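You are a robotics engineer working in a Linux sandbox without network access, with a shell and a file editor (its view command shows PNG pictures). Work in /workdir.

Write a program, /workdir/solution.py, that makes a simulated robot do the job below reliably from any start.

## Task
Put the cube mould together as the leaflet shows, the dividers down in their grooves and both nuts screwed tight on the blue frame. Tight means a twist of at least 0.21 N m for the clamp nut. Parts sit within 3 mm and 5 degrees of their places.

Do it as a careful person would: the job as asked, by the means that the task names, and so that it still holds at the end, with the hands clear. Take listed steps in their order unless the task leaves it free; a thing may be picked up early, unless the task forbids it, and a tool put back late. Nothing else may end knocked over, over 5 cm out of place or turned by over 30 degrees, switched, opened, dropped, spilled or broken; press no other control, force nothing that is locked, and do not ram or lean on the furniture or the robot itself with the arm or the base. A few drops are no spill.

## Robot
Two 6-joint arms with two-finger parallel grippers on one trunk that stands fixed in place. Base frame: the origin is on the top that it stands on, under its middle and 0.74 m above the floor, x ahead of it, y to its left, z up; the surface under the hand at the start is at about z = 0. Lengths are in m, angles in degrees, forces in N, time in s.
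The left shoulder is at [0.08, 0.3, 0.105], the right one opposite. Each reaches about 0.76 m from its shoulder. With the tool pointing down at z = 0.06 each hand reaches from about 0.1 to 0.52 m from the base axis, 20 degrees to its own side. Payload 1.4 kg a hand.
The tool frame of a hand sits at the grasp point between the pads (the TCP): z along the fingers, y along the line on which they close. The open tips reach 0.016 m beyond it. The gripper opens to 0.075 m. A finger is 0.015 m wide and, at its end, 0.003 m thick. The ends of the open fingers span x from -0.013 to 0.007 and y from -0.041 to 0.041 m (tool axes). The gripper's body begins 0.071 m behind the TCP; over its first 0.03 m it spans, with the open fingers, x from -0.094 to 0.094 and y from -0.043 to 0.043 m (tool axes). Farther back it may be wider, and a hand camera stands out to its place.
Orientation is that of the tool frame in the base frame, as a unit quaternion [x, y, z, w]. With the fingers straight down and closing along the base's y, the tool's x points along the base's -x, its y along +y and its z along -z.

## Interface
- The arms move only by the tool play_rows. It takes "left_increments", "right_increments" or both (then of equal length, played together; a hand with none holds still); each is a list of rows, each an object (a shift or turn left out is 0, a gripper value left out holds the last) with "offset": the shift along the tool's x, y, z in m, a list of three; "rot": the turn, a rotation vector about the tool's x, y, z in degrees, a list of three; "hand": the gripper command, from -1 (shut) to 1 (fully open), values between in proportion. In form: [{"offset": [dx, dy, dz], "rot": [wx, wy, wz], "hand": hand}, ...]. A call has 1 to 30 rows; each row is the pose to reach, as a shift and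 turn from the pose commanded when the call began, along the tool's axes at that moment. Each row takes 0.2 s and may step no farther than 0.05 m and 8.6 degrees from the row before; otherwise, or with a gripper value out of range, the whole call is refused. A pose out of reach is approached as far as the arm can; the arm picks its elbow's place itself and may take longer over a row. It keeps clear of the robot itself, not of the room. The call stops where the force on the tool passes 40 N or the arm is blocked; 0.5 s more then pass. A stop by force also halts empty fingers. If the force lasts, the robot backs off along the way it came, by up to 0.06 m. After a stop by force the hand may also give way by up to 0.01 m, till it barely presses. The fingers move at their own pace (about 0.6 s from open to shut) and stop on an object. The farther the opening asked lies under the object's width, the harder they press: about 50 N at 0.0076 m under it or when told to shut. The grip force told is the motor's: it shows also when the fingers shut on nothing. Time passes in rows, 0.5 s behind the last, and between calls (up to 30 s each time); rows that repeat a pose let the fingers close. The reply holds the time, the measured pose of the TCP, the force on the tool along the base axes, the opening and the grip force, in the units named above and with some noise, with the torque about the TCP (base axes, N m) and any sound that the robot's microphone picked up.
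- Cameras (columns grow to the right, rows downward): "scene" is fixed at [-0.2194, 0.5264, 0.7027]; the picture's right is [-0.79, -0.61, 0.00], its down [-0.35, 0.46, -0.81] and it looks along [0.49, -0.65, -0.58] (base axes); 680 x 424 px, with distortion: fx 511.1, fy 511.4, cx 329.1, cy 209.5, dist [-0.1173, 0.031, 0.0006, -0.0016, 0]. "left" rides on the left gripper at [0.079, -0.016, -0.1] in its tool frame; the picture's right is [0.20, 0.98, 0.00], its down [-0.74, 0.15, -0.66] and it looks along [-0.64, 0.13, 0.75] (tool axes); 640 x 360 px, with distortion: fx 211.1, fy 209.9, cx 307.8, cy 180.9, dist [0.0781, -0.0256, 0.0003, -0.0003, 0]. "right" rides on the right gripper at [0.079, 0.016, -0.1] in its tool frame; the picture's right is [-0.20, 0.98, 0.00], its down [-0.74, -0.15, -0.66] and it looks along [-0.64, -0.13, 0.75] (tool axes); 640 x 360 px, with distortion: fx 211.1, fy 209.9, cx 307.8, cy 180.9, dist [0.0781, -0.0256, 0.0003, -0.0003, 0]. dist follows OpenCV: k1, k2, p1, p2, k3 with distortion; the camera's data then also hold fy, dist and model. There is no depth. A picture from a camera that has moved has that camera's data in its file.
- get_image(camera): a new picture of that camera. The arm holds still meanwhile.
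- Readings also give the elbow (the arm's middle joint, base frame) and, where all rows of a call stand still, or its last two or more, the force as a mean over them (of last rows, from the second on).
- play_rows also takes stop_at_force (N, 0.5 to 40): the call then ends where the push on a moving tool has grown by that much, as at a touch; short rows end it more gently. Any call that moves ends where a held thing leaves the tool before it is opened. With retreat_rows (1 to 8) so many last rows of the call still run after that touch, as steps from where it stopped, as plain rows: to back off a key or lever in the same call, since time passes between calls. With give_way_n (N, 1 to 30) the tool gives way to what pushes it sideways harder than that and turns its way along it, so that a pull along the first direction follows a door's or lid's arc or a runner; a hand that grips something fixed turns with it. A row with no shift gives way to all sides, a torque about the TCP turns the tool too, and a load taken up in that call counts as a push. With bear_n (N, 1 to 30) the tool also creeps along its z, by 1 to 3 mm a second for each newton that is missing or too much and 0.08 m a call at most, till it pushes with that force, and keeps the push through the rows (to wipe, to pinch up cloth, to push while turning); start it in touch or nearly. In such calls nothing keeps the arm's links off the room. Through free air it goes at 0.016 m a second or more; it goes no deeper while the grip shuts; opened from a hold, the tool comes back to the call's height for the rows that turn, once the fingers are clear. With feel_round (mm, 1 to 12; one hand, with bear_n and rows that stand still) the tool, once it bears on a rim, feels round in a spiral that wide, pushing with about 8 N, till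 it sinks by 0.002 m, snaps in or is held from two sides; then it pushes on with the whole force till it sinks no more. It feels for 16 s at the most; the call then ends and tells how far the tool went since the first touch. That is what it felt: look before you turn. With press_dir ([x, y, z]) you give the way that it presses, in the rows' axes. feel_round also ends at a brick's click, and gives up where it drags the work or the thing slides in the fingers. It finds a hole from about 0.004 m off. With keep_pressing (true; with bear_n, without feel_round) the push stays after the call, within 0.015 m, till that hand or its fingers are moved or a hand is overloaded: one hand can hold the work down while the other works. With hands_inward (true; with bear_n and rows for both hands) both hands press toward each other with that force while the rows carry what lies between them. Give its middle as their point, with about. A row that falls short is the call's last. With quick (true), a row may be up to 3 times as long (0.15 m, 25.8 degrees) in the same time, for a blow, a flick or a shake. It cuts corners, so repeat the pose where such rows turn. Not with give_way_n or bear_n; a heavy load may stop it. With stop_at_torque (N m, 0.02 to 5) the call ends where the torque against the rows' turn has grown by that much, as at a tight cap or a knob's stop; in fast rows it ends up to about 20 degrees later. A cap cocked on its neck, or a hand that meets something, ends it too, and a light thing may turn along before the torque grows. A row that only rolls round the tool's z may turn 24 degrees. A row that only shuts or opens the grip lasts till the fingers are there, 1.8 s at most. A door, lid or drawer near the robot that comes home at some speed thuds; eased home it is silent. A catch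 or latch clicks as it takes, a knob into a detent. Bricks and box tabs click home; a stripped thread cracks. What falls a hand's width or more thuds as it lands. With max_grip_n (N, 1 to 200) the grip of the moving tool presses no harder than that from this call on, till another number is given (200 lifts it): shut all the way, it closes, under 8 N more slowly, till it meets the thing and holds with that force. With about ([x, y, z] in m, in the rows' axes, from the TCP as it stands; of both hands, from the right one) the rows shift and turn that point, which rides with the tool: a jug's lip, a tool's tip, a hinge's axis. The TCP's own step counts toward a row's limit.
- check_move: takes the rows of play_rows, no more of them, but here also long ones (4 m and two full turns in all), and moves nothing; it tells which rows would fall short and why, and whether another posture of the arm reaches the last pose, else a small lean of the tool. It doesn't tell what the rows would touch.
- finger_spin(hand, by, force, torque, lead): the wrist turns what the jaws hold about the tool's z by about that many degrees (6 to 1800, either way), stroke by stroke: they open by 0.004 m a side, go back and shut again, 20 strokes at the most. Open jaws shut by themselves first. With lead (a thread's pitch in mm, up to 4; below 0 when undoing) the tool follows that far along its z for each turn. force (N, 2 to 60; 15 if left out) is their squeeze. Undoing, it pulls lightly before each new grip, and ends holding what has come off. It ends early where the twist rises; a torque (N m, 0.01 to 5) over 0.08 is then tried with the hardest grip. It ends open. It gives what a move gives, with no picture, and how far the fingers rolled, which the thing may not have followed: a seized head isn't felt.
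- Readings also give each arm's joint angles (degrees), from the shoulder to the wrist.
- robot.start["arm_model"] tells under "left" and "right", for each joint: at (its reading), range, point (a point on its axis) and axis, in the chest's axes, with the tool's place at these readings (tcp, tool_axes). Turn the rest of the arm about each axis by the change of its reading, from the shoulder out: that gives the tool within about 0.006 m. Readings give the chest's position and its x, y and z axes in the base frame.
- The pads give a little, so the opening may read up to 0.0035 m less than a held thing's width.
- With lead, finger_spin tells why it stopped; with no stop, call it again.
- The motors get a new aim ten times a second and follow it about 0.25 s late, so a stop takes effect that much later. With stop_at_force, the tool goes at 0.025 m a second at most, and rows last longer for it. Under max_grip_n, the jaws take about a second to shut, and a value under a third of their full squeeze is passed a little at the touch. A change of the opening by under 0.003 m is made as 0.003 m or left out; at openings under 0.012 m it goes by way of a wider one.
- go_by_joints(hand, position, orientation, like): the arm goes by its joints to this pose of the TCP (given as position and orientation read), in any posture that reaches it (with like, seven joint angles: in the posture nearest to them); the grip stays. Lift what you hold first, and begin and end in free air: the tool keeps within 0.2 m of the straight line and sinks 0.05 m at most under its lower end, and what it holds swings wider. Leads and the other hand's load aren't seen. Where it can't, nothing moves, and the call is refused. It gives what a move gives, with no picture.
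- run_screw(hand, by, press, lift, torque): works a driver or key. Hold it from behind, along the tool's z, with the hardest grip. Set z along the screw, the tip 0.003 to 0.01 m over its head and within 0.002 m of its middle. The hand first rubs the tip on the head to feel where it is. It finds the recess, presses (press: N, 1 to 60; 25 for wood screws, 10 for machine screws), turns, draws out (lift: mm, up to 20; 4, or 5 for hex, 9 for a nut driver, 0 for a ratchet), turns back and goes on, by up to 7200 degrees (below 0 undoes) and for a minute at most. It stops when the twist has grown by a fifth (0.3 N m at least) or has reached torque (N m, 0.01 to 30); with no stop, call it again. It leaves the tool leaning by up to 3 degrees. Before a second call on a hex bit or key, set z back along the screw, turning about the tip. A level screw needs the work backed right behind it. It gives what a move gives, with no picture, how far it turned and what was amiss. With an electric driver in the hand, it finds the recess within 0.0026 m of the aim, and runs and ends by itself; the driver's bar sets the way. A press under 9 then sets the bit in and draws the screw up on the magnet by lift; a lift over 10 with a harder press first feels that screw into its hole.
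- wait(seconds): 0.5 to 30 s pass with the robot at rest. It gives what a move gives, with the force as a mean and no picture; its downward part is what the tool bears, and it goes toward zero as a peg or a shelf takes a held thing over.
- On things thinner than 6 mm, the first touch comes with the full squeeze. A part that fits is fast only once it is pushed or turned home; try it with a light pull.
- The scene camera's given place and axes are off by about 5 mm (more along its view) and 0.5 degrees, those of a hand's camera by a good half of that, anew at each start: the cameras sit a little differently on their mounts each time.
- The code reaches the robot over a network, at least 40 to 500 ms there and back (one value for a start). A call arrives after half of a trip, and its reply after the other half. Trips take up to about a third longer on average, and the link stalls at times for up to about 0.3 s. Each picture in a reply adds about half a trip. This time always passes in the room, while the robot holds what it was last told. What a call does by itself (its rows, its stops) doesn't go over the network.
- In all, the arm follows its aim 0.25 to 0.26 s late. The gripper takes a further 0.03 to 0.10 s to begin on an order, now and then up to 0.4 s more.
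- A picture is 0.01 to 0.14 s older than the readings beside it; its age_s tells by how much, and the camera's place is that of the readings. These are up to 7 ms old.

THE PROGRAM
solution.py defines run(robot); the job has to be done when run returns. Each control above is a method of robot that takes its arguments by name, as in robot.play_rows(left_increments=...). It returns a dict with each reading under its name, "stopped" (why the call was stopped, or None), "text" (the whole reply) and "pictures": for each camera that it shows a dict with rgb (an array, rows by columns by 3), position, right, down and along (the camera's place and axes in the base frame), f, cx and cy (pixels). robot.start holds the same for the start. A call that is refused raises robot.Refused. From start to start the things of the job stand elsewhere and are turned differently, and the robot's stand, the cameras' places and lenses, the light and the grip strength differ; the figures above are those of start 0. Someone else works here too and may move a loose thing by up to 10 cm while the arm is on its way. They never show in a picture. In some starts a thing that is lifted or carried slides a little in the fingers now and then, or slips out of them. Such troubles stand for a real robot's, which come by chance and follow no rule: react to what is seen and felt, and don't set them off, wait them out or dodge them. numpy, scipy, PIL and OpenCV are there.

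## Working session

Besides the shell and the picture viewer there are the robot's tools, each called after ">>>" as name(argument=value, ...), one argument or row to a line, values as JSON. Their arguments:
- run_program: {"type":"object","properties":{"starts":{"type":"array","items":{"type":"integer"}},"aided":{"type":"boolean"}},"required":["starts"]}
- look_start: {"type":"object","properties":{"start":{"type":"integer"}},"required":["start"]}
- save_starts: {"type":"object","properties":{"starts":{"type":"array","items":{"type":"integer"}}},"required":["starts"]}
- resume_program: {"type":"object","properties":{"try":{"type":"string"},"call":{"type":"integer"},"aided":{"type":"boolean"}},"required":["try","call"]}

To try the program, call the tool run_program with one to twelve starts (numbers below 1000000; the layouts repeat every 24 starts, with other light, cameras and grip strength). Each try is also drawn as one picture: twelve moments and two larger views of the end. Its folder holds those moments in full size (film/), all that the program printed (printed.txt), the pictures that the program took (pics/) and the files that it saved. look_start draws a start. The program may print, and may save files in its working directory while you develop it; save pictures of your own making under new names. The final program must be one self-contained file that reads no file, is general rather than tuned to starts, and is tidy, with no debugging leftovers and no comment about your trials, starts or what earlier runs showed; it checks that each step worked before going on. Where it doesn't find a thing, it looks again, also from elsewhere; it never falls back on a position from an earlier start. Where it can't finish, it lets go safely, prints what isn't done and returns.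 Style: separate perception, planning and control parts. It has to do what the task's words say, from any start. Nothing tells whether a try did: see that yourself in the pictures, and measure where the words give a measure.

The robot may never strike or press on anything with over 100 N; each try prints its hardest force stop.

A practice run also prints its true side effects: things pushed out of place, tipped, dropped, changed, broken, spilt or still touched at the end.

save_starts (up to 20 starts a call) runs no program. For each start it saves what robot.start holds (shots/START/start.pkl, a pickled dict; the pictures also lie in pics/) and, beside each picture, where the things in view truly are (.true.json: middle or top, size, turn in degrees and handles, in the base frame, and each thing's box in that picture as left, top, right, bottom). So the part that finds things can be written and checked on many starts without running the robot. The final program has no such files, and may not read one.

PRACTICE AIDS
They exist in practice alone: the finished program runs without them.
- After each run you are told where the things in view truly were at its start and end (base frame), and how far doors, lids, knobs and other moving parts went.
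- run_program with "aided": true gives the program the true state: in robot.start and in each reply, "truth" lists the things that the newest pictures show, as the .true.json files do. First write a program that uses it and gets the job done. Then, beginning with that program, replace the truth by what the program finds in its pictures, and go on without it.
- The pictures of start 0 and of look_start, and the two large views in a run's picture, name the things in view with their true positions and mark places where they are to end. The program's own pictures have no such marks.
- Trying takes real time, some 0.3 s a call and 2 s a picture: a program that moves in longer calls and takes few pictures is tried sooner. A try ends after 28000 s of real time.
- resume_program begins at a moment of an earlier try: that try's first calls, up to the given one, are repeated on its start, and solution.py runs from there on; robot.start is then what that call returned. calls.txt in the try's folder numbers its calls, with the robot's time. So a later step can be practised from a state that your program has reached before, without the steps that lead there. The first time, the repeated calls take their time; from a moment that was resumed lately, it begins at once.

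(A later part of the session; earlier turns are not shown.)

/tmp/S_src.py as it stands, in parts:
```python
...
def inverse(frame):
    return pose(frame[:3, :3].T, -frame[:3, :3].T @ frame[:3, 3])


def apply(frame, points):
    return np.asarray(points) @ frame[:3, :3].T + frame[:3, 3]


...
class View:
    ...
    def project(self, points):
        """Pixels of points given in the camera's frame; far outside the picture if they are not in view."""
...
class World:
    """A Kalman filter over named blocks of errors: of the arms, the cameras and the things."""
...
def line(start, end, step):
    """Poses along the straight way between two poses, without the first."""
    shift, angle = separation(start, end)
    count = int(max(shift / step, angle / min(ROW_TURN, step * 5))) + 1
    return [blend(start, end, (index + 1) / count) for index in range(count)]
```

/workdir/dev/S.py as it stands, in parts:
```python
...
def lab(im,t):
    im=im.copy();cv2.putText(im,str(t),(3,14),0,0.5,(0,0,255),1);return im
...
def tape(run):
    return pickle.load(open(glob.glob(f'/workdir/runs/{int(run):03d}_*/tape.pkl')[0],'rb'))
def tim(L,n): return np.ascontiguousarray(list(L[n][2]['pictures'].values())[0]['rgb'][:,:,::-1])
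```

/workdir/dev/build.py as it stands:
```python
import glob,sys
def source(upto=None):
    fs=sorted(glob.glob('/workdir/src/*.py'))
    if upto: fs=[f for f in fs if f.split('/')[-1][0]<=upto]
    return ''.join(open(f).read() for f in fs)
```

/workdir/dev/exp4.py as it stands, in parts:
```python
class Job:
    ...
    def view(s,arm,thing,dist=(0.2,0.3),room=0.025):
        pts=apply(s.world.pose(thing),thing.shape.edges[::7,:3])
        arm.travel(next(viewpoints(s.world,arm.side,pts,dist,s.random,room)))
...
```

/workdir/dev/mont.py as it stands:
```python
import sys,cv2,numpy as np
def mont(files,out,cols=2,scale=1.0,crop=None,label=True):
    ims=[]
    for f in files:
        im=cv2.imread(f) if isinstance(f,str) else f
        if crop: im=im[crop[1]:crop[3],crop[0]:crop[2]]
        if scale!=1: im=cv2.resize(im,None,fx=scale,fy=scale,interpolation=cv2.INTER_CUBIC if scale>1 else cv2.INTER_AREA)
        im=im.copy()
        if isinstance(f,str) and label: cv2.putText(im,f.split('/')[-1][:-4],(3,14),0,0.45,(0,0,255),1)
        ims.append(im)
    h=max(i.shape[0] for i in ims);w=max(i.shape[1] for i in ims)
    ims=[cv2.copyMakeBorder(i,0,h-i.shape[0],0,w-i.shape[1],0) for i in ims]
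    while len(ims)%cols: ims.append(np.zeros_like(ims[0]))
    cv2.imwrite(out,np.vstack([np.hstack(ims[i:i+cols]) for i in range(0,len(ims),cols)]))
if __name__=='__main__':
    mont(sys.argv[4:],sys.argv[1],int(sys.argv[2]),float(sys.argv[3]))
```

>>> run_program(
  starts=[36,37,38,39,40,41,42,43,44,45,46,47],
  aided=true,
)

```text
start 36: the program ran to its end; ended at 59 s after 23 calls; force stops 0; side effects: none; picture: runs/014_start36/film.png
truly, at the start (base frame, m): mould base middle [0.292, -0.292, 0.047], turned 145.0 degrees; grooved wall middle [0.437, 0.154, 0.025], turned 25.0 degrees; grooved wall middle [0.127, -0.005, 0.025], turned -90.0 degrees; mould divider middle [0.193, -0.473, 0.035], turned -80.0 degrees; mould divider middle [0.201, -0.516, 0.035], turned -80.0 degrees; mould divider middle [0.208, -0.559, 0.035], turned -80.0 degrees; mould divider middle [0.216, -0.603, 0.035], turned -80.0 degrees; filling frame middle [0.348, -0.646, 0.006], turned -104.0 degrees; clamp nut middle [0.335, -0.069, 0.008], turned -19.0 degrees; clamp nut middle [0.101, -0.174, 0.008], turned 20.0 degrees; leaflet middle [0.598, -0.192, 0.133], turned -93.0 degrees; divider holder middle [0.205, -0.538, 0.011], turned -80.0 degrees
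truly, at the end (base frame, m): mould base middle [0.292, -0.292, 0.047], turned 145.0 degrees; grooved wall middle [0.437, 0.154, 0.025], turned 25.0 degrees; grooved wall middle [0.127, -0.005, 0.025], turned -90.0 degrees; mould divider middle [0.193, -0.473, 0.035], turned -80.0 degrees; mould divider middle [0.201, -0.516, 0.035], turned -80.0 degrees; mould divider middle [0.208, -0.559, 0.035], turned -80.0 degrees; mould divider middle [0.216, -0.603, 0.035], turned -80.0 degrees; filling frame middle [0.348, -0.646, 0.006], turned -104.0 degrees; clamp nut middle [0.335, -0.069, 0.008], turned -19.0 degrees; clamp nut middle [0.101, -0.174, 0.008], turned 20.0 degrees; divider holder middle [0.205, -0.538, 0.011], turned -80.0 degrees
ok 12 [array([ 0.9, -0.1,  0.4,  2.1, -1. , -0.4]), array([ 0.2,  2.5, -1. , -2.1,  0.5,  1.4])]

start 37: the program ran to its end; ended at 30 s after 14 calls; force stops 0; side effects: none; picture: runs/014_start37/film.png
truly, at the start (base frame, m): mould base middle [0.336, -0.172, 0.047], turned -49.0 degrees; grooved wall middle [0.173, 0.064, 0.025], turned 144.0 degrees; grooved wall middle [0.182, -0.181, 0.025], turned 141.0 degrees; mould divider middle [0.397, -0.432, 0.035], turned -51.0 degrees; mould divider middle [0.425, -0.466, 0.035], turned -51.0 degrees; mould divider middle [0.452, -0.501, 0.035], turned -51.0 degrees; mould divider middle [0.48, -0.535, 0.035], turned -51.0 degrees; filling frame middle [0.642, -0.377, 0.006], turned 14.0 degrees; clamp nut middle [0.388, -0.037, 0.008], turned -75.0 degrees; clamp nut middle [0.517, -0.172, 0.008], turned -2.0 degrees; leaflet middle [0.533, 0.038, 0.133], turned -45.0 degrees; divider holder middle [0.438, -0.483, 0.011], turned -51.0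 degrees
truly, at the end (base frame, m): mould base middle [0.336, -0.172, 0.047], turned -49.0 degrees; grooved wall middle [0.173, 0.064, 0.025], turned 144.0 degrees; grooved wall middle [0.182, -0.181, 0.025], turned 141.0 degrees; mould divider middle [0.397, -0.432, 0.035], turned -51.0 degrees; mould divider middle [0.425, -0.466, 0.035], turned -51.0 degrees; mould divider middle [0.452, -0.501, 0.035], turned -51.0 degrees; mould divider middle [0.48, -0.535, 0.035], turned -51.0 degrees; filling frame middle [0.642, -0.377, 0.006], turned 14.0 degrees; clamp nut middle [0.388, -0.037, 0.008], turned -75.0 degrees; clamp nut middle [0.517, -0.172, 0.008], turned -2.0 degrees; leaflet middle [0.533, 0.038, 0.133], turned -45.0 degrees; divider holder middle [0.438, -0.483, 0.011], turned -51.0 degrees
Traceback (most recent call last):
  File "solution.py", line 1290, in run
    for side in SIDES: j.calibrate(side);j.park(side)
                                         ~~~~~~^^^^^^
  File "solution.py", line 1147, in park
    def park(s,side): s.arms[side].travel(parked(side),FULL_GAP)
                      ~~~~~~~~~~~~~~~~~~~^^^^^^^^^^^^^^^^^^^^^^^
  File "solution.py", line 1073, in travel
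    raise Trouble(f"the {self.side} arm has no free route")
<run_path>.Trouble: the left arm has no free route

start 38: the program ran to its end; ended at 50 s after 23 calls; force stops 0; side effects: none; picture: runs/014_start38/film.png
truly, at the start (base frame, m): mould base middle [0.339, -0.03, 0.047], turned -90.0 degrees; grooved wall middle [0.423, 0.313, 0.025], turned -127.0 degrees; grooved wall middle [0.138, -0.036, 0.025], turned 88.0 degrees; mould divider middle [0.241, -0.238, 0.035], turned -87.0 degrees; mould divider middle [0.244, -0.282, 0.035], turned -87.0 degrees; mould divider middle [0.246, -0.326, 0.035], turned -87.0 degrees; mould divider middle [0.248, -0.37, 0.035], turned -87.0 degrees; filling frame middle [0.498, -0.428, 0.006], turned -31.0 degrees; clamp nut middle [0.326, 0.176, 0.008], turned 15.0 degrees; clamp nut middle [0.377, -0.229, 0.008], turned 151.0 degrees; divider holder middle [0.245, -0.304, 0.011], turned -87.0 degrees; leaflet middle [0.588, -0.057, 0.133], turned -90.0 degrees
truly, at the end (base frame, m): mould base middle [0.339, -0.03, 0.047], turned -90.0 degrees; grooved wall middle [0.423, 0.313, 0.025], turned -127.0 degrees; grooved wall middle [0.138, -0.036, 0.025], turned 88.0 degrees; mould divider middle [0.241, -0.238, 0.035], turned -87.0 degrees; mould divider middle [0.244, -0.282, 0.035], turned -87.0 degrees; mould divider middle [0.246, -0.326, 0.035], turned -87.0 degrees; mould divider middle [0.248, -0.37, 0.035], turned -87.0 degrees; filling frame middle [0.498, -0.428, 0.006], turned -31.0 degrees; clamp nut middle [0.326, 0.176, 0.008], turned 15.0 degrees; clamp nut middle [0.377, -0.229, 0.008], turned 151.0 degrees; divider holder middle [0.245, -0.304, 0.011], turned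 -87.0 degrees
ok 12 [array([0.2, 0.3, 0.7, 1.6, 1. , 0.2]), array([-0.1, -2.5,  1.6,  1.3,  0.3,  0.7])]

start 39: the program ran to its end; ended at 47 s after 23 calls; force stops 0; side effects: none; picture: runs/014_start39/film.png
truly, at the start (base frame, m): mould base middle [0.348, -0.046, 0.047], turned 71.0 degrees; grooved wall middle [0.378, 0.343, 0.025], turned -173.0 degrees; grooved wall middle [0.05, 0.098, 0.025], turned -172.0 degrees; mould divider middle [0.246, -0.265, 0.035], turned -89.0 degrees; mould divider middle [0.247, -0.309, 0.035], turned -89.0 degrees; mould divider middle [0.248, -0.353, 0.035], turned -89.0 degrees; mould divider middle [0.249, -0.397, 0.035], turned -89.0 degrees; filling frame middle [0.386, -0.367, 0.006], turned 93.0 degrees; clamp nut middle [0.462, 0.202, 0.008], turned 171.0 degrees; clamp nut middle [0.192, -0.173, 0.008], turned -149.0 degrees; divider holder middle [0.247, -0.331, 0.011], turned -89.0 degrees; leaflet middle [0.592, -0.046, 0.133], turned -90.0 degrees
truly, at the end (base frame, m): mould base middle [0.348, -0.046, 0.047], turned 71.0 degrees; grooved wall middle [0.378, 0.343, 0.025], turned -173.0 degrees; grooved wall middle [0.05, 0.098, 0.025], turned -172.0 degrees; mould divider middle [0.246, -0.265, 0.035], turned -89.0 degrees; mould divider middle [0.247, -0.309, 0.035], turned -89.0 degrees; mould divider middle [0.248, -0.353, 0.035], turned -89.0 degrees; mould divider middle [0.249, -0.397, 0.035], turned -89.0 degrees; filling frame middle [0.386, -0.367, 0.006], turned 93.0 degrees; clamp nut middle [0.462, 0.202, 0.008], turned 171.0 degrees; clamp nut middle [0.192, -0.173, 0.008], turned -149.0 degrees; divider holder middle [0.247, -0.331, 0.011], turned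 -89.0 degrees
ok 12 [array([ 0.4,  0. ,  1. ,  0.2, -0.4, -1.3]), array([-0.9,  0.3,  0.4,  2.9,  1.8,  4.2])]

start 40: the program ran to its end; ended at 48 s after 23 calls; force stops 0; side effects: none; picture: runs/014_start40/film.png
truly, at the start (base frame, m): mould base middle [0.29, -0.07, 0.047], turned 81.0 degrees; grooved wall middle [0.132, -0.029, 0.025], turned 119.0 degrees; grooved wall middle [0.218, 0.337, 0.025], turned 121.0 degrees; mould divider middle [0.319, -0.297, 0.035], turned -119.0 degrees; mould divider middle [0.297, -0.336, 0.035], turned -119.0 degrees; mould divider middle [0.276, -0.374, 0.035], turned -119.0 degrees; mould divider middle [0.254, -0.413, 0.035], turned -119.0 degrees; filling frame middle [0.441, -0.281, 0.006], turned -87.0 degrees; clamp nut middle [0.371, 0.185, 0.008], turned -24.0 degrees; clamp nut middle [0.292, 0.139, 0.008], turned -118.0 degrees; divider holder middle [0.286, -0.355, 0.011], turned -119.0 degrees; leaflet middle [0.604, -0.05, 0.133], turned -90.0 degrees
truly, at the end (base frame, m): mould base middle [0.29, -0.07, 0.047], turned 81.0 degrees; grooved wall middle [0.132, -0.029, 0.025], turned 119.0 degrees; grooved wall middle [0.218, 0.337, 0.025], turned 121.0 degrees; mould divider middle [0.319, -0.297, 0.035], turned -119.0 degrees; mould divider middle [0.297, -0.336, 0.035], turned -119.0 degrees; mould divider middle [0.276, -0.374, 0.035], turned -119.0 degrees; mould divider middle [0.254, -0.413, 0.035], turned -119.0 degrees; filling frame middle [0.441, -0.281, 0.006], turned -87.0 degrees; clamp nut middle [0.371, 0.185, 0.008], turned -24.0 degrees; clamp nut middle [0.292, 0.139, 0.008], turned -118.0 degrees; divider holder middle [0.286, -0.355,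 0.011], turned -119.0 degrees
ok 12 [array([-0. ,  1. ,  0.6,  1. ,  2.3,  0.6]), array([ 0.3,  0.9,  0.1,  1.3, -1.2, -2.6])]

start 41: the program ran to its end; ended at 55 s after 23 calls; force stops 0; side effects: none; picture: runs/014_start41/film.png
truly, at the start (base frame, m): mould base middle [0.241, -0.12, 0.047], turned 161.0 degrees; grooved wall middle [0.388, 0.213, 0.025], turned 70.0 degrees; grooved wall middle [0.215, 0.289, 0.025], turned 103.0 degrees; mould divider middle [0.237, -0.269, 0.035], turned -99.0 degrees; mould divider middle [0.23, -0.313, 0.035], turned -99.0 degrees; mould divider middle [0.223, -0.356, 0.035], turned -99.0 degrees; mould divider middle [0.216, -0.4, 0.035], turned -99.0 degrees; filling frame middle [0.461, -0.39, 0.006], turned 174.0 degrees; clamp nut middle [0.353, 0.047, 0.008], turned -42.0 degrees; clamp nut middle [0.23, 0.074, 0.008], turned 164.0 degrees; divider holder middle [0.226, -0.335, 0.011], turned -99.0 degrees; leaflet middle [0.557, -0.074, 0.133], turned -91.0 degrees
truly, at the end (base frame, m): mould base middle [0.241, -0.12, 0.047], turned 161.0 degrees; grooved wall middle [0.215, 0.289, 0.025], turned 103.0 degrees; mould divider middle [0.237, -0.269, 0.035], turned -99.0 degrees; mould divider middle [0.23, -0.313, 0.035], turned -99.0 degrees; mould divider middle [0.223, -0.356, 0.035], turned -99.0 degrees; mould divider middle [0.216, -0.4, 0.035], turned -99.0 degrees; filling frame middle [0.461, -0.39, 0.006], turned 174.0 degrees; divider holder middle [0.226, -0.335, 0.011], turned -99.0 degrees
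ok 12 [array([ 0.8, -1.5,  0.9,  3.4, -1. , -3.5]), array([ 1.9,  0.7, -2.5, -0.3,  0.3, -0.3])]

start 42: the program ran to its end; ended at 46 s after 23 calls; force stops 0; side effects: none; picture: runs/014_start42/film.png
truly, at the start (base frame, m): mould base middle [0.28, -0.089, 0.047], turned -105.0 degrees; grooved wall middle [0.147, 0.126, 0.025], turned -172.0 degrees; grooved wall middle [0.455, 0.188, 0.025], turned -2.0 degrees; mould divider middle [0.194, -0.363, 0.035], turned -107.0 degrees; mould divider middle [0.181, -0.405, 0.035], turned -107.0 degrees; mould divider middle [0.169, -0.447, 0.035], turned -107.0 degrees; mould divider middle [0.156, -0.49, 0.035], turned -107.0 degrees; filling frame middle [0.404, -0.47, 0.006], turned -21.0 degrees; clamp nut middle [0.408, -0.228, 0.008], turned 21.0 degrees; clamp nut middle [0.415, 0.108, 0.008], turned 127.0 degrees; divider holder middle [0.175, -0.426, 0.011], turned -107.0 degrees
truly, at the end (base frame, m): mould base middle [0.28, -0.089, 0.047], turned -105.0 degrees; grooved wall middle [0.147, 0.126, 0.025], turned -172.0 degrees; grooved wall middle [0.455, 0.188, 0.025], turned -2.0 degrees; mould divider middle [0.194, -0.363, 0.035], turned -107.0 degrees; mould divider middle [0.181, -0.405, 0.035], turned -107.0 degrees; mould divider middle [0.169, -0.447, 0.035], turned -107.0 degrees; mould divider middle [0.156, -0.49, 0.035], turned -107.0 degrees; filling frame middle [0.404, -0.47, 0.006], turned -21.0 degrees; clamp nut middle [0.408, -0.228, 0.008], turned 21.0 degrees; clamp nut middle [0.415, 0.108, 0.008], turned 127.0 degrees; divider holder middle [0.175, -0.426, 0.011], turned -107.0 degrees
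ok 11 [array([-0. ,  0.4,  0.1, -0.5,  0.8, -1.7]), array([-0.5,  0.8,  0.6, -1.2,  1.1,  0.3])]

start 43: the program ran to its end; ended at 54 s after 23 calls; force stops 0; side effects: none; picture: runs/014_start43/film.png
truly, at the start (base frame, m): mould base middle [0.281, -0.268, 0.047], turned -160.0 degrees; grooved wall middle [0.383, 0.139, 0.025], turned -98.0 degrees; grooved wall middle [0.189, 0.023, 0.025], turned -97.0 degrees; mould divider middle [0.231, -0.449, 0.035], turned -117.0 degrees; mould divider middle [0.211, -0.488, 0.035], turned -117.0 degrees; mould divider middle [0.19, -0.527, 0.035], turned -117.0 degrees; mould divider middle [0.17, -0.566, 0.035], turned -117.0 degrees; filling frame middle [0.394, -0.562, 0.006], turned -109.0 degrees; clamp nut middle [0.351, -0.056, 0.008], turned -129.0 degrees; clamp nut middle [0.467, -0.294, 0.008], turned -154.0 degrees; divider holder middle [0.201, -0.508, 0.011], turned -117.0 degrees
truly, at the end (base frame, m): mould base middle [0.281, -0.268, 0.047], turned -160.0 degrees; grooved wall middle [0.383, 0.139, 0.025], turned -98.0 degrees; grooved wall middle [0.189, 0.023, 0.025], turned -97.0 degrees; mould divider middle [0.231, -0.449, 0.035], turned -117.0 degrees; mould divider middle [0.211, -0.488, 0.035], turned -117.0 degrees; mould divider middle [0.19, -0.527, 0.035], turned -117.0 degrees; mould divider middle [0.17, -0.566, 0.035], turned -117.0 degrees; filling frame middle [0.394, -0.562, 0.006], turned -109.0 degrees; clamp nut middle [0.351, -0.056, 0.008], turned -129.0 degrees; clamp nut middle [0.467, -0.294, 0.008], turned -154.0 degrees; divider holder middle [0.201, -0.508, 0.011], turned -117.0 degrees
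ok 11 [array([ 0.5,  0.5, -0.1,  0.7, -1.4, -2.5]), array([0.1, 0.2, 0.1, 1.7, 0. , 2.2])]

start 44: the program ran to its end; ended at 53 s after 24 calls; force stops 0; side effects: none; picture: runs/014_start44/film.png
truly, at the start (base frame, m): mould base middle [0.183, -0.035, 0.047], turned -90.0 degrees; grooved wall middle [0.38, 0.22, 0.025], turned -84.0 degrees; grooved wall middle [0.23, 0.23, 0.025], turned 18.0 degrees; mould divider middle [0.242, -0.25, 0.035], turned -96.0 degrees; mould divider middle [0.237, -0.293, 0.035], turned -96.0 degrees; mould divider middle [0.233, -0.337, 0.035], turned -96.0 degrees; filling frame middle [0.354, -0.223, 0.006], turned -87.0 degrees; clamp nut middle [0.339, 0.038, 0.008], turned 18.0 degrees; clamp nut middle [0.465, 0.318, 0.008], turned -126.0 degrees; divider holder middle [0.235, -0.315, 0.011], turned -96.0 degrees; leaflet middle [0.548, 0.016, 0.133], turned -92.0 degrees
truly, at the end (base frame, m): mould base middle [0.183, -0.035, 0.047], turned -90.0 degrees; grooved wall middle [0.38, 0.22, 0.025], turned -84.0 degrees; grooved wall middle [0.23, 0.23, 0.025], turned 18.0 degrees; mould divider middle [0.242, -0.25, 0.035], turned -96.0 degrees; mould divider middle [0.237, -0.293, 0.035], turned -96.0 degrees; mould divider middle [0.233, -0.337, 0.035], turned -96.0 degrees; mould divider middle [0.228, -0.381, 0.035], turned -96.0 degrees; filling frame middle [0.354, -0.223, 0.006], turned -87.0 degrees; clamp nut middle [0.339, 0.038, 0.008], turned 18.0 degrees; clamp nut middle [0.465, 0.318, 0.008], turned -126.0 degrees; divider holder middle [0.235, -0.315, 0.011], turned -96.0 degrees
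ok 12 [array([-0.1,  0.9, -0.4, -1. ,  0.2, -3.3]), array([-0.4,  0.8, -0.8, -1.1,  0.7, -1.4])]

start 45: the program ran to its end; ended at 57 s after 23 calls; force stops 0; side effects: none; picture: runs/014_start45/film.png
truly, at the start (base frame, m): mould base middle [0.288, -0.202, 0.047], turned -10.0 degrees; grooved wall middle [0.27, 0.242, 0.025], turned 80.0 degrees; grooved wall middle [0.117, 0.008, 0.025], turned -105.0 degrees; mould divider middle [0.235, -0.35, 0.035], turned -85.0 degrees; mould divider middle [0.238, -0.393, 0.035], turned -85.0 degrees; mould divider middle [0.242, -0.437, 0.035], turned -85.0 degrees; mould divider middle [0.245, -0.481, 0.035], turned -85.0 degrees; filling frame middle [0.447, -0.478, 0.006], turned 177.0 degrees; clamp nut middle [0.13, 0.238, 0.008], turned -20.0 degrees; clamp nut middle [0.4, 0.241, 0.008], turned 22.0 degrees; divider holder middle [0.24, -0.415, 0.011], turned -85.0 degrees
truly, at the end (base frame, m): mould base middle [0.288, -0.202, 0.047], turned -10.0 degrees; grooved wall middle [0.27, 0.242, 0.025], turned 80.0 degrees; grooved wall middle [0.117, 0.008, 0.025], turned -105.0 degrees; mould divider middle [0.235, -0.35, 0.035], turned -85.0 degrees; mould divider middle [0.238, -0.393, 0.035], turned -85.0 degrees; mould divider middle [0.242, -0.437, 0.035], turned -85.0 degrees; mould divider middle [0.245, -0.481, 0.035], turned -85.0 degrees; filling frame middle [0.447, -0.478, 0.006], turned 177.0 degrees; clamp nut middle [0.13, 0.238, 0.008], turned -20.0 degrees; clamp nut middle [0.4, 0.241, 0.008], turned 22.0 degrees; divider holder middle [0.24, -0.415, 0.011], turned -85.0 degrees
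ok 11 [array([ 0.4, -0.2, -0.2,  2.3,  0.5, -0. ]), array([-0.2,  2.9, -0.2,  1.1,  2.9, -0.3])]

start 46: the program ran to its end; ended at 60 s after 24 calls; force stops 0; side effects: none; picture: runs/014_start46/film.png
truly, at the start (base frame, m): mould base middle [0.383, -0.26, 0.047], turned 91.0 degrees; grooved wall middle [0.355, 0.107, 0.025], turned 103.0 degrees; grooved wall middle [0.119, 0.084, 0.025], turned 78.0 degrees; mould divider middle [0.229, -0.388, 0.035], turned -92.0 degrees; mould divider middle [0.228, -0.432, 0.035], turned -92.0 degrees; mould divider middle [0.226, -0.476, 0.035], turned -92.0 degrees; mould divider middle [0.225, -0.52, 0.035], turned -92.0 degrees; filling frame middle [0.533, -0.52, 0.006], turned -157.0 degrees; clamp nut middle [0.274, -0.026, 0.008], turned 74.0 degrees; clamp nut middle [0.172, -0.151, 0.008], turned -121.0 degrees; divider holder middle [0.227, -0.454, 0.011], turned -92.0 degrees; leaflet middle [0.585, -0.107, 0.133], turned -85.0 degrees
truly, at the end (base frame, m): mould base middle [0.383, -0.26, 0.047], turned 91.0 degrees; grooved wall middle [0.355, 0.107, 0.025], turned 103.0 degrees; grooved wall middle [0.119, 0.084, 0.025], turned 78.0 degrees; mould divider middle [0.229, -0.388, 0.035], turned -92.0 degrees; mould divider middle [0.228, -0.432, 0.035], turned -92.0 degrees; mould divider middle [0.226, -0.476, 0.035], turned -92.0 degrees; mould divider middle [0.225, -0.52, 0.035], turned -92.0 degrees; filling frame middle [0.533, -0.52, 0.006], turned -157.0 degrees; clamp nut middle [0.274, -0.026, 0.008], turned 74.0 degrees; clamp nut middle [0.172, -0.151, 0.008], turned -121.0 degrees; divider holder middle [0.227, -0.454, 0.011], turned -92.0 degrees
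ok 12 [array([-0. ,  0.1, -0.1,  0.2, -0.2, -2.7]), array([ 0.4,  0.1,  0.3,  2.2, -1.3,  1.2])]

start 47: the program ran to its end; ended at 48 s after 23 calls; force stops 0; side effects: none; picture: runs/014_start47/film.png
truly, at the start (base frame, m): mould base middle [0.297, -0.093, 0.047], turned -94.0 degrees; grooved wall middle [0.413, 0.283, 0.025], turned -135.0 degrees; grooved wall middle [0.162, -0.097, 0.025], turned 87.0 degrees; mould divider middle [0.2, -0.328, 0.035], turned -67.0 degrees; mould divider middle [0.217, -0.368, 0.035], turned -67.0 degrees; mould divider middle [0.234, -0.409, 0.035], turned -67.0 degrees; mould divider middle [0.252, -0.449, 0.035], turned -67.0 degrees; filling frame middle [0.437, -0.36, 0.006], turned -95.0 degrees; clamp nut middle [0.42, 0.034, 0.008], turned 173.0 degrees; clamp nut middle [0.417, -0.018, 0.008], turned 163.0 degrees; divider holder middle [0.226, -0.388, 0.011], turned -67.0 degrees; leaflet middle [0.606, -0.096, 0.133], turned -90.0 degrees
truly, at the end (base frame, m): mould base middle [0.297, -0.093, 0.047], turned -94.0 degrees; grooved wall middle [0.413, 0.283, 0.025], turned -135.0 degrees; grooved wall middle [0.162, -0.097, 0.025], turned 87.0 degrees; mould divider middle [0.2, -0.328, 0.035], turned -67.0 degrees; mould divider middle [0.217, -0.368, 0.035], turned -67.0 degrees; mould divider middle [0.234, -0.409, 0.035], turned -67.0 degrees; mould divider middle [0.252, -0.449, 0.035], turned -67.0 degrees; filling frame middle [0.437, -0.36, 0.006], turned -95.0 degrees; clamp nut middle [0.42, 0.034, 0.008], turned 173.0 degrees; clamp nut middle [0.417, -0.018, 0.008], turned 163.0 degrees; divider holder middle [0.226, -0.388, 0.011], turned -67.0 degrees
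ok 12 [array([-0.3,  0.5,  0. , -0.9,  1.5,  1.3]), array([-0.5, -0. ,  0.4,  3.9, -0.1,  3.4])]
```

```bash
cd /workdir && cat >> dev/S.py <<'E'
def tape2(start,run='*'):
    return pickle.load(open(sorted(glob.glob(f'/workdir/runs/{run}_start{start}/tape.pkl'))[-1],'rb'))
E
cat > /tmp/a.py <<'E'
exec(open('/workdir/dev/S.py').read())
ims=[]
for s in range(24,48):
    L=tape2(s);n=[i for i,e in enumerate(L) if e[0]=='get_image'][0]
    ims.append(lab(tim(L,n),s))
mont(ims[:12],'/workdir/pics/m.png',3);mont(ims[12:],'/workdir/pics/m2.png',3)
E
python3 /tmp/a.py
```

```text
(no output)
```

View /workdir/pics/m.png

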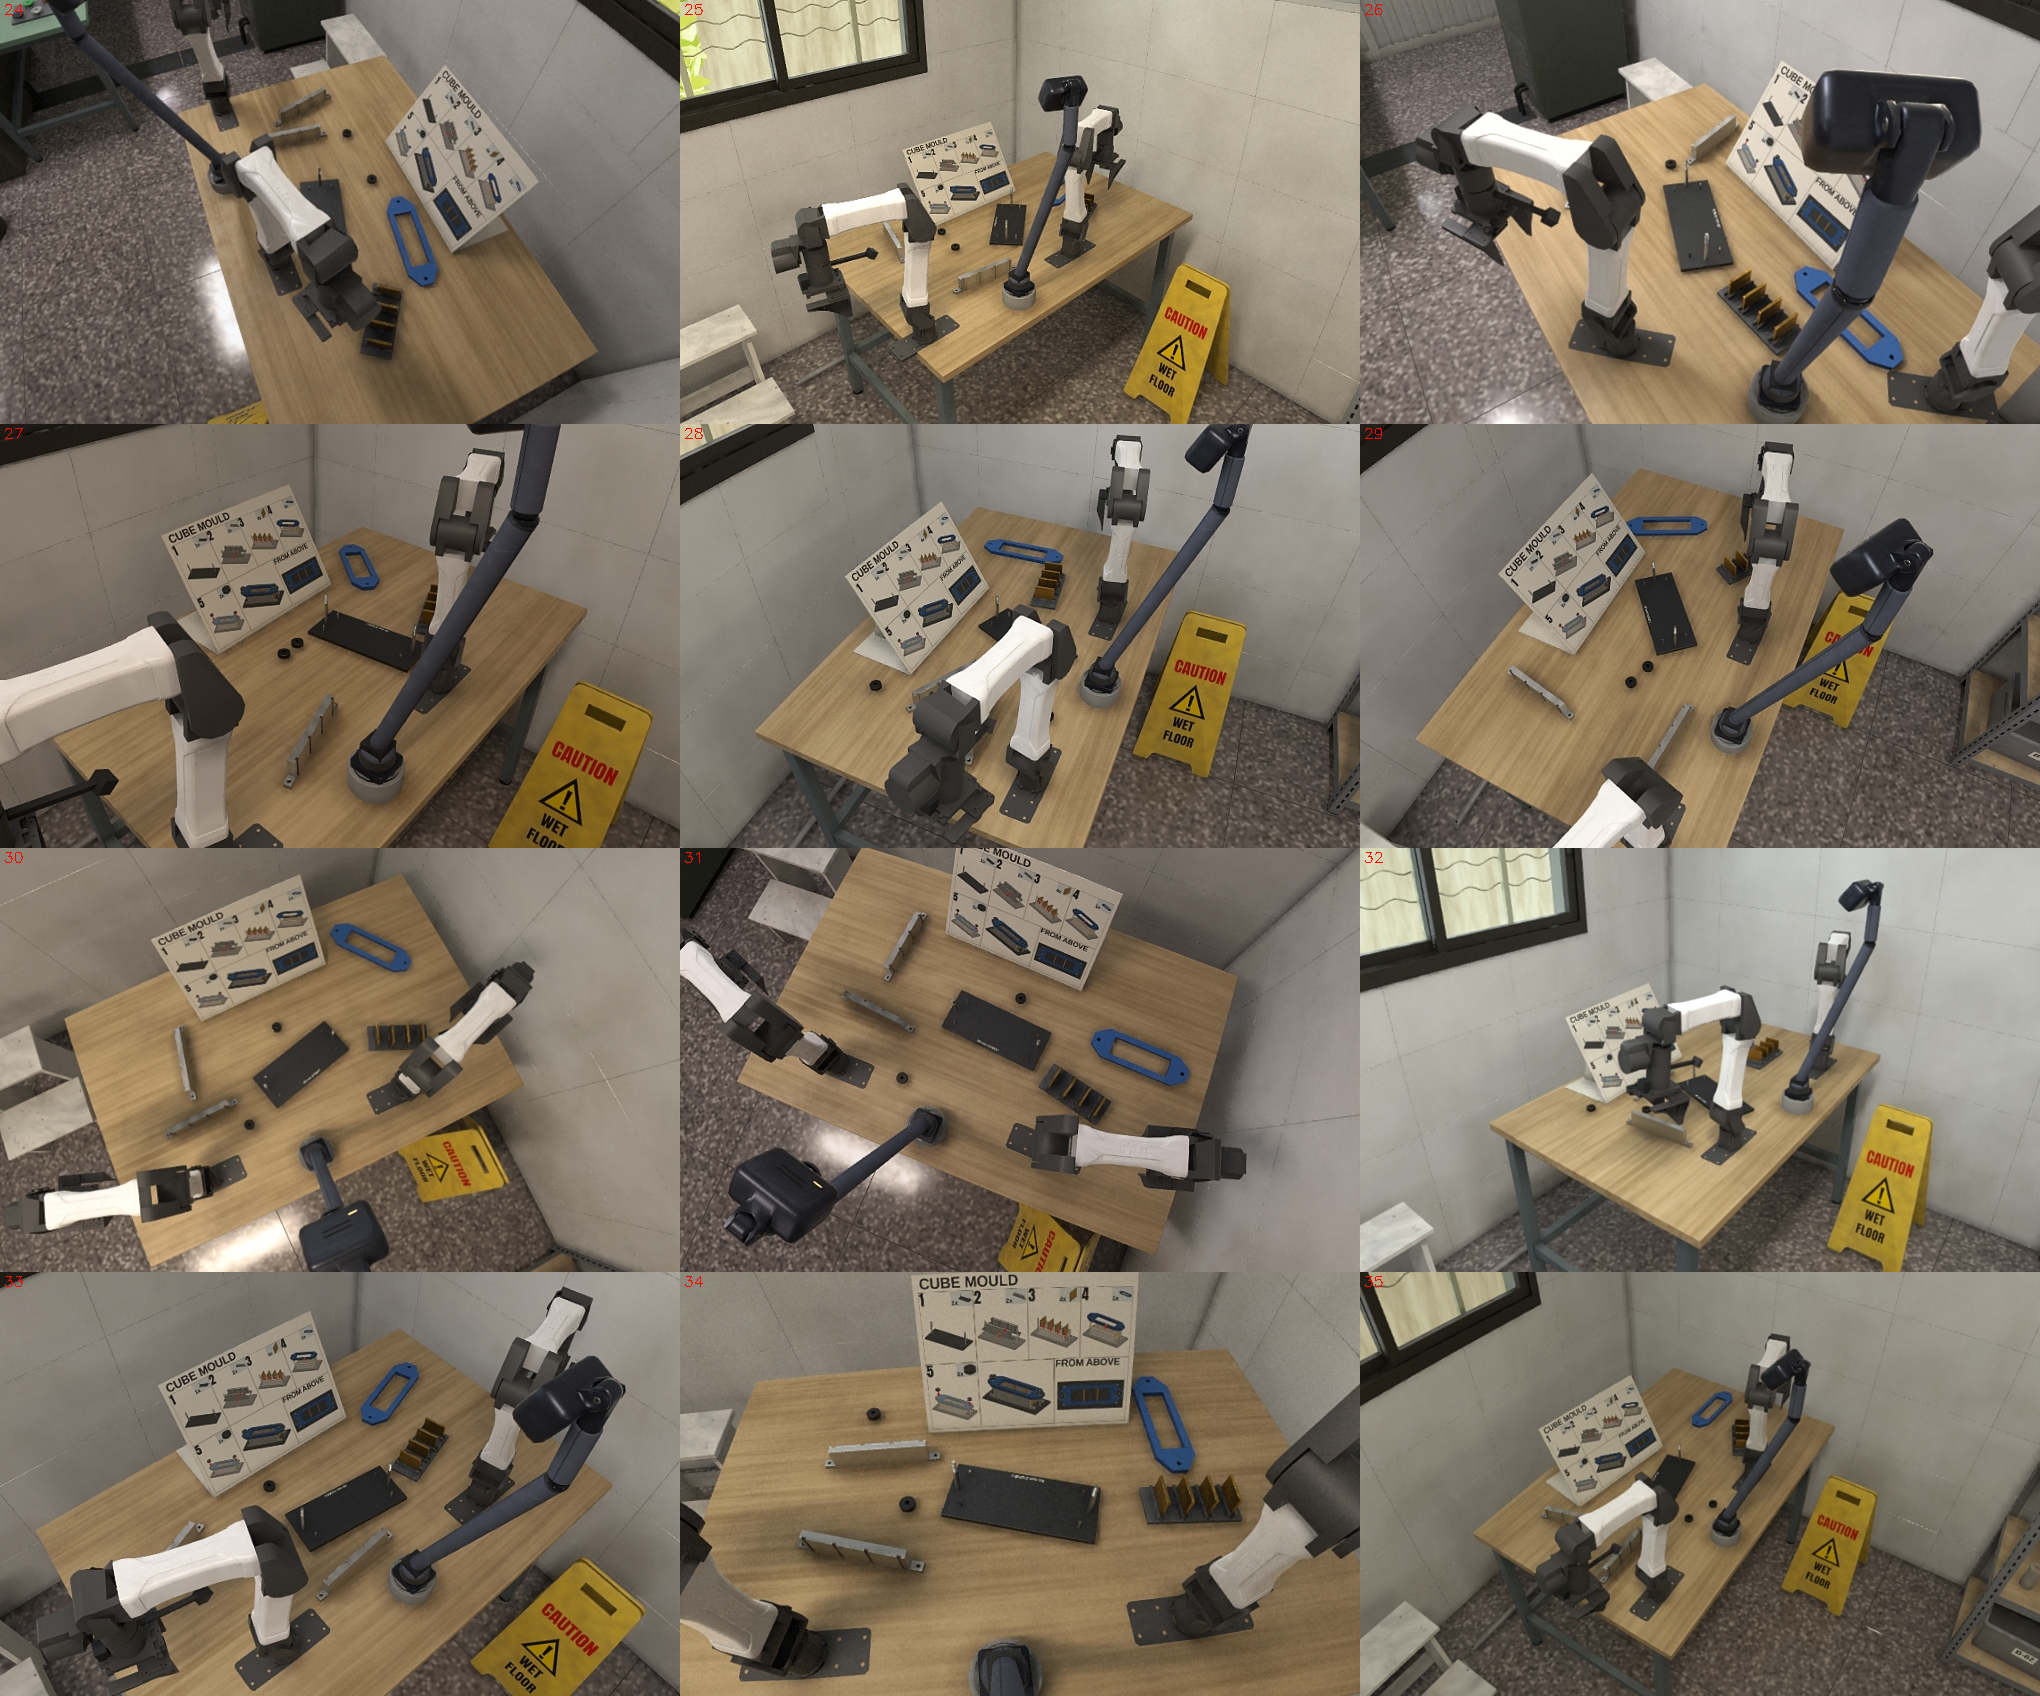

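```bash
cd /workdir && cat > /tmp/a.py <<'E'
exec(open('/workdir/dev/S.py').read())
def ortho(s,z,step=0.005,x=(-0.5,1.3),y=(-1.3,0.9)):
    L=tape2(s);n=[i for i,e in enumerate(L) if e[0]=='get_image'][0]
    w=World();v=w.view('scene',L[n][2]['pictures']['scene'])
    xs=np.arange(x[1],x[0],-step);ys=np.arange(y[1],y[0],-step)
    P=np.stack(np.broadcast_arrays(xs[:,None],ys[None],z),-1).reshape(-1,3)
    px=v.project(apply(inverse(v.told),P)).reshape(len(xs),len(ys),2).astype(np.float32)
    im=cv2.remap(tim(L,n),px,None,cv2.INTER_LINEAR)
    for g in np.arange(-1.2,1.3,0.2):
        c=(0,0,255) if abs(g)<1e-6 else (0,255,255)
        cv2.line(im,(0,int((x[1]-g)/step)),(999,int((x[1]-g)/step)),c,1);cv2.line(im,(int((y[1]-g)/step),0),(int((y[1]-g)/step),999),c,1)
    return lab(im,f'{s} z={z}')
mont([ortho(s,z) for z in (0,-0.74) for s in (31,32,30,35)],'/workdir/pics/m.png',4)
E
python3 /tmp/a.py
```

```text
(no output)
```

View /workdir/pics/m.png

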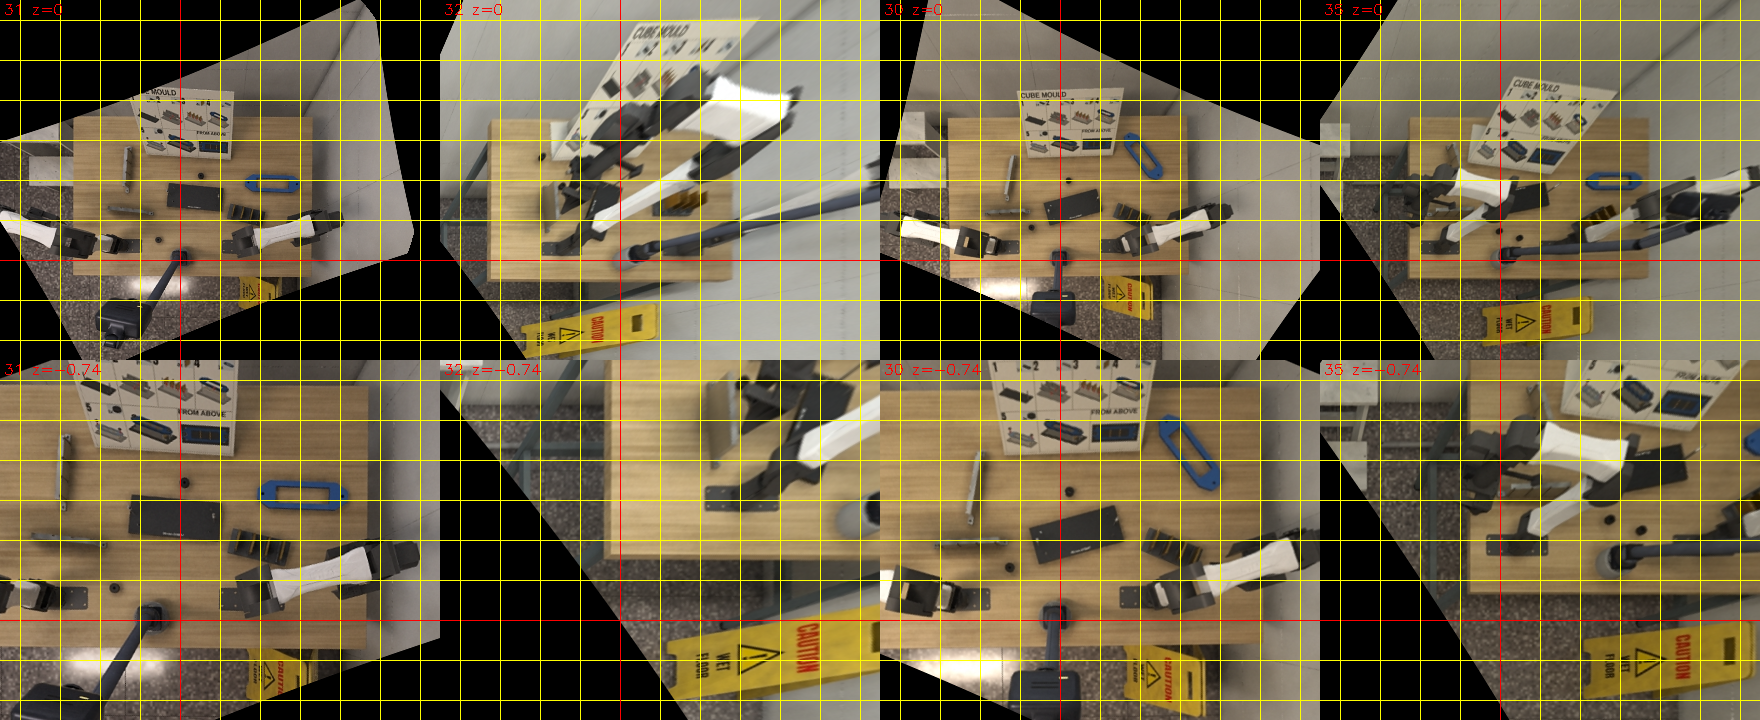

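```bash
cd /workdir && cat >> dev/S.py <<'E'
def truth_of(L):
    T=[]
    for e in L:
        if isinstance(e[2],dict):
            for t in e[2].get('truth') or []:
                if not any(u['name']==t['name'] and np.allclose(u['centre'],t['centre'],atol=2e-3) for u in T): T.append(t)
    return T
E
cat > /tmp/a.py <<'E'
exec(open('/workdir/dev/S.py').read())
# triangulate mast joint and head from clicked pixels
obs={'joint':{25:(1070-680,148),26:(1852-1360,300),27:(523,520-424),28:(1218-680,510-424),29:(1872-1360,637-424),32:(1868-1360,945-848),33:(568,1482-1272),35:(1796-1360,1420-1272)},
     'head':{25:(1062-680,92),26:(1890-1360,125),29:(1880-1360,558-424),31:(783-680,1195-848),32:(1860-1360,893-848),33:(568,1402-1272),35:(1783-1360,1370-1272),30:(345,1238-848)},
     'foot':{25:(1019-680,280),27:(376,752-424),29:(1731-1360,722-424),31:(928-680,1124-848),32:(1798-1360,1088-848),30:(316,1152-848)}}
from scipy.optimize import least_squares
V={}
for s in range(24,36):
    L=tape2(s);n=[i for i,e in enumerate(L) if e[0]=='get_image'][0];V[s]=World().view('scene',L[n][2]['pictures']['scene'])
for k,o in obs.items():
    f=lambda p:np.concatenate([V[s].project(apply(inverse(V[s].told),p[None]))[0]-q for s,q in o.items()])
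    r=least_squares(f,[-0.1,0,0.4] if k!='foot' else [0,0,.1]);print(k,r.x,r.fun.round(0))
print([V[s].told[:3,3].round(2).tolist() for s in V])
E
python3 /tmp/a.py
```

```text
joint [-0.1622 -0.0065  0.539 ] [ 7.  6. -1. -9. 10.  7. -3. -0.  4. -3.  0.  3. -6. -2.  0. -1.]
head [-0.117  -0.0079  0.6593] [  3.   7.   2.   2.  -7.   6.  -5.  -2.  -2.   6.  -0. -14.   3.   2.   5.   8.]
foot [ 0.015  -0.0076  0.0642] [ 3.  2.  1. -1.  0.  0. -3. -1. -5. -1.  2. -2.]
[[0.03, -0.73, 0.96], [-0.89, 0.86, 1.04], [-0.4, 0.07, 0.84], [-0.34, 0.51, 0.76], [-0.15, 0.91, 0.99], [-0.07, 0.41, 1.04], [0.0, -0.03, 1.21], [0.01, -0.23, 1.15], [-0.59, 1.36, 0.87], [-0.27, 0.46, 1.05], [-0.09, -0.01, 0.63], [-0.5, 1.0, 1.33]]
```

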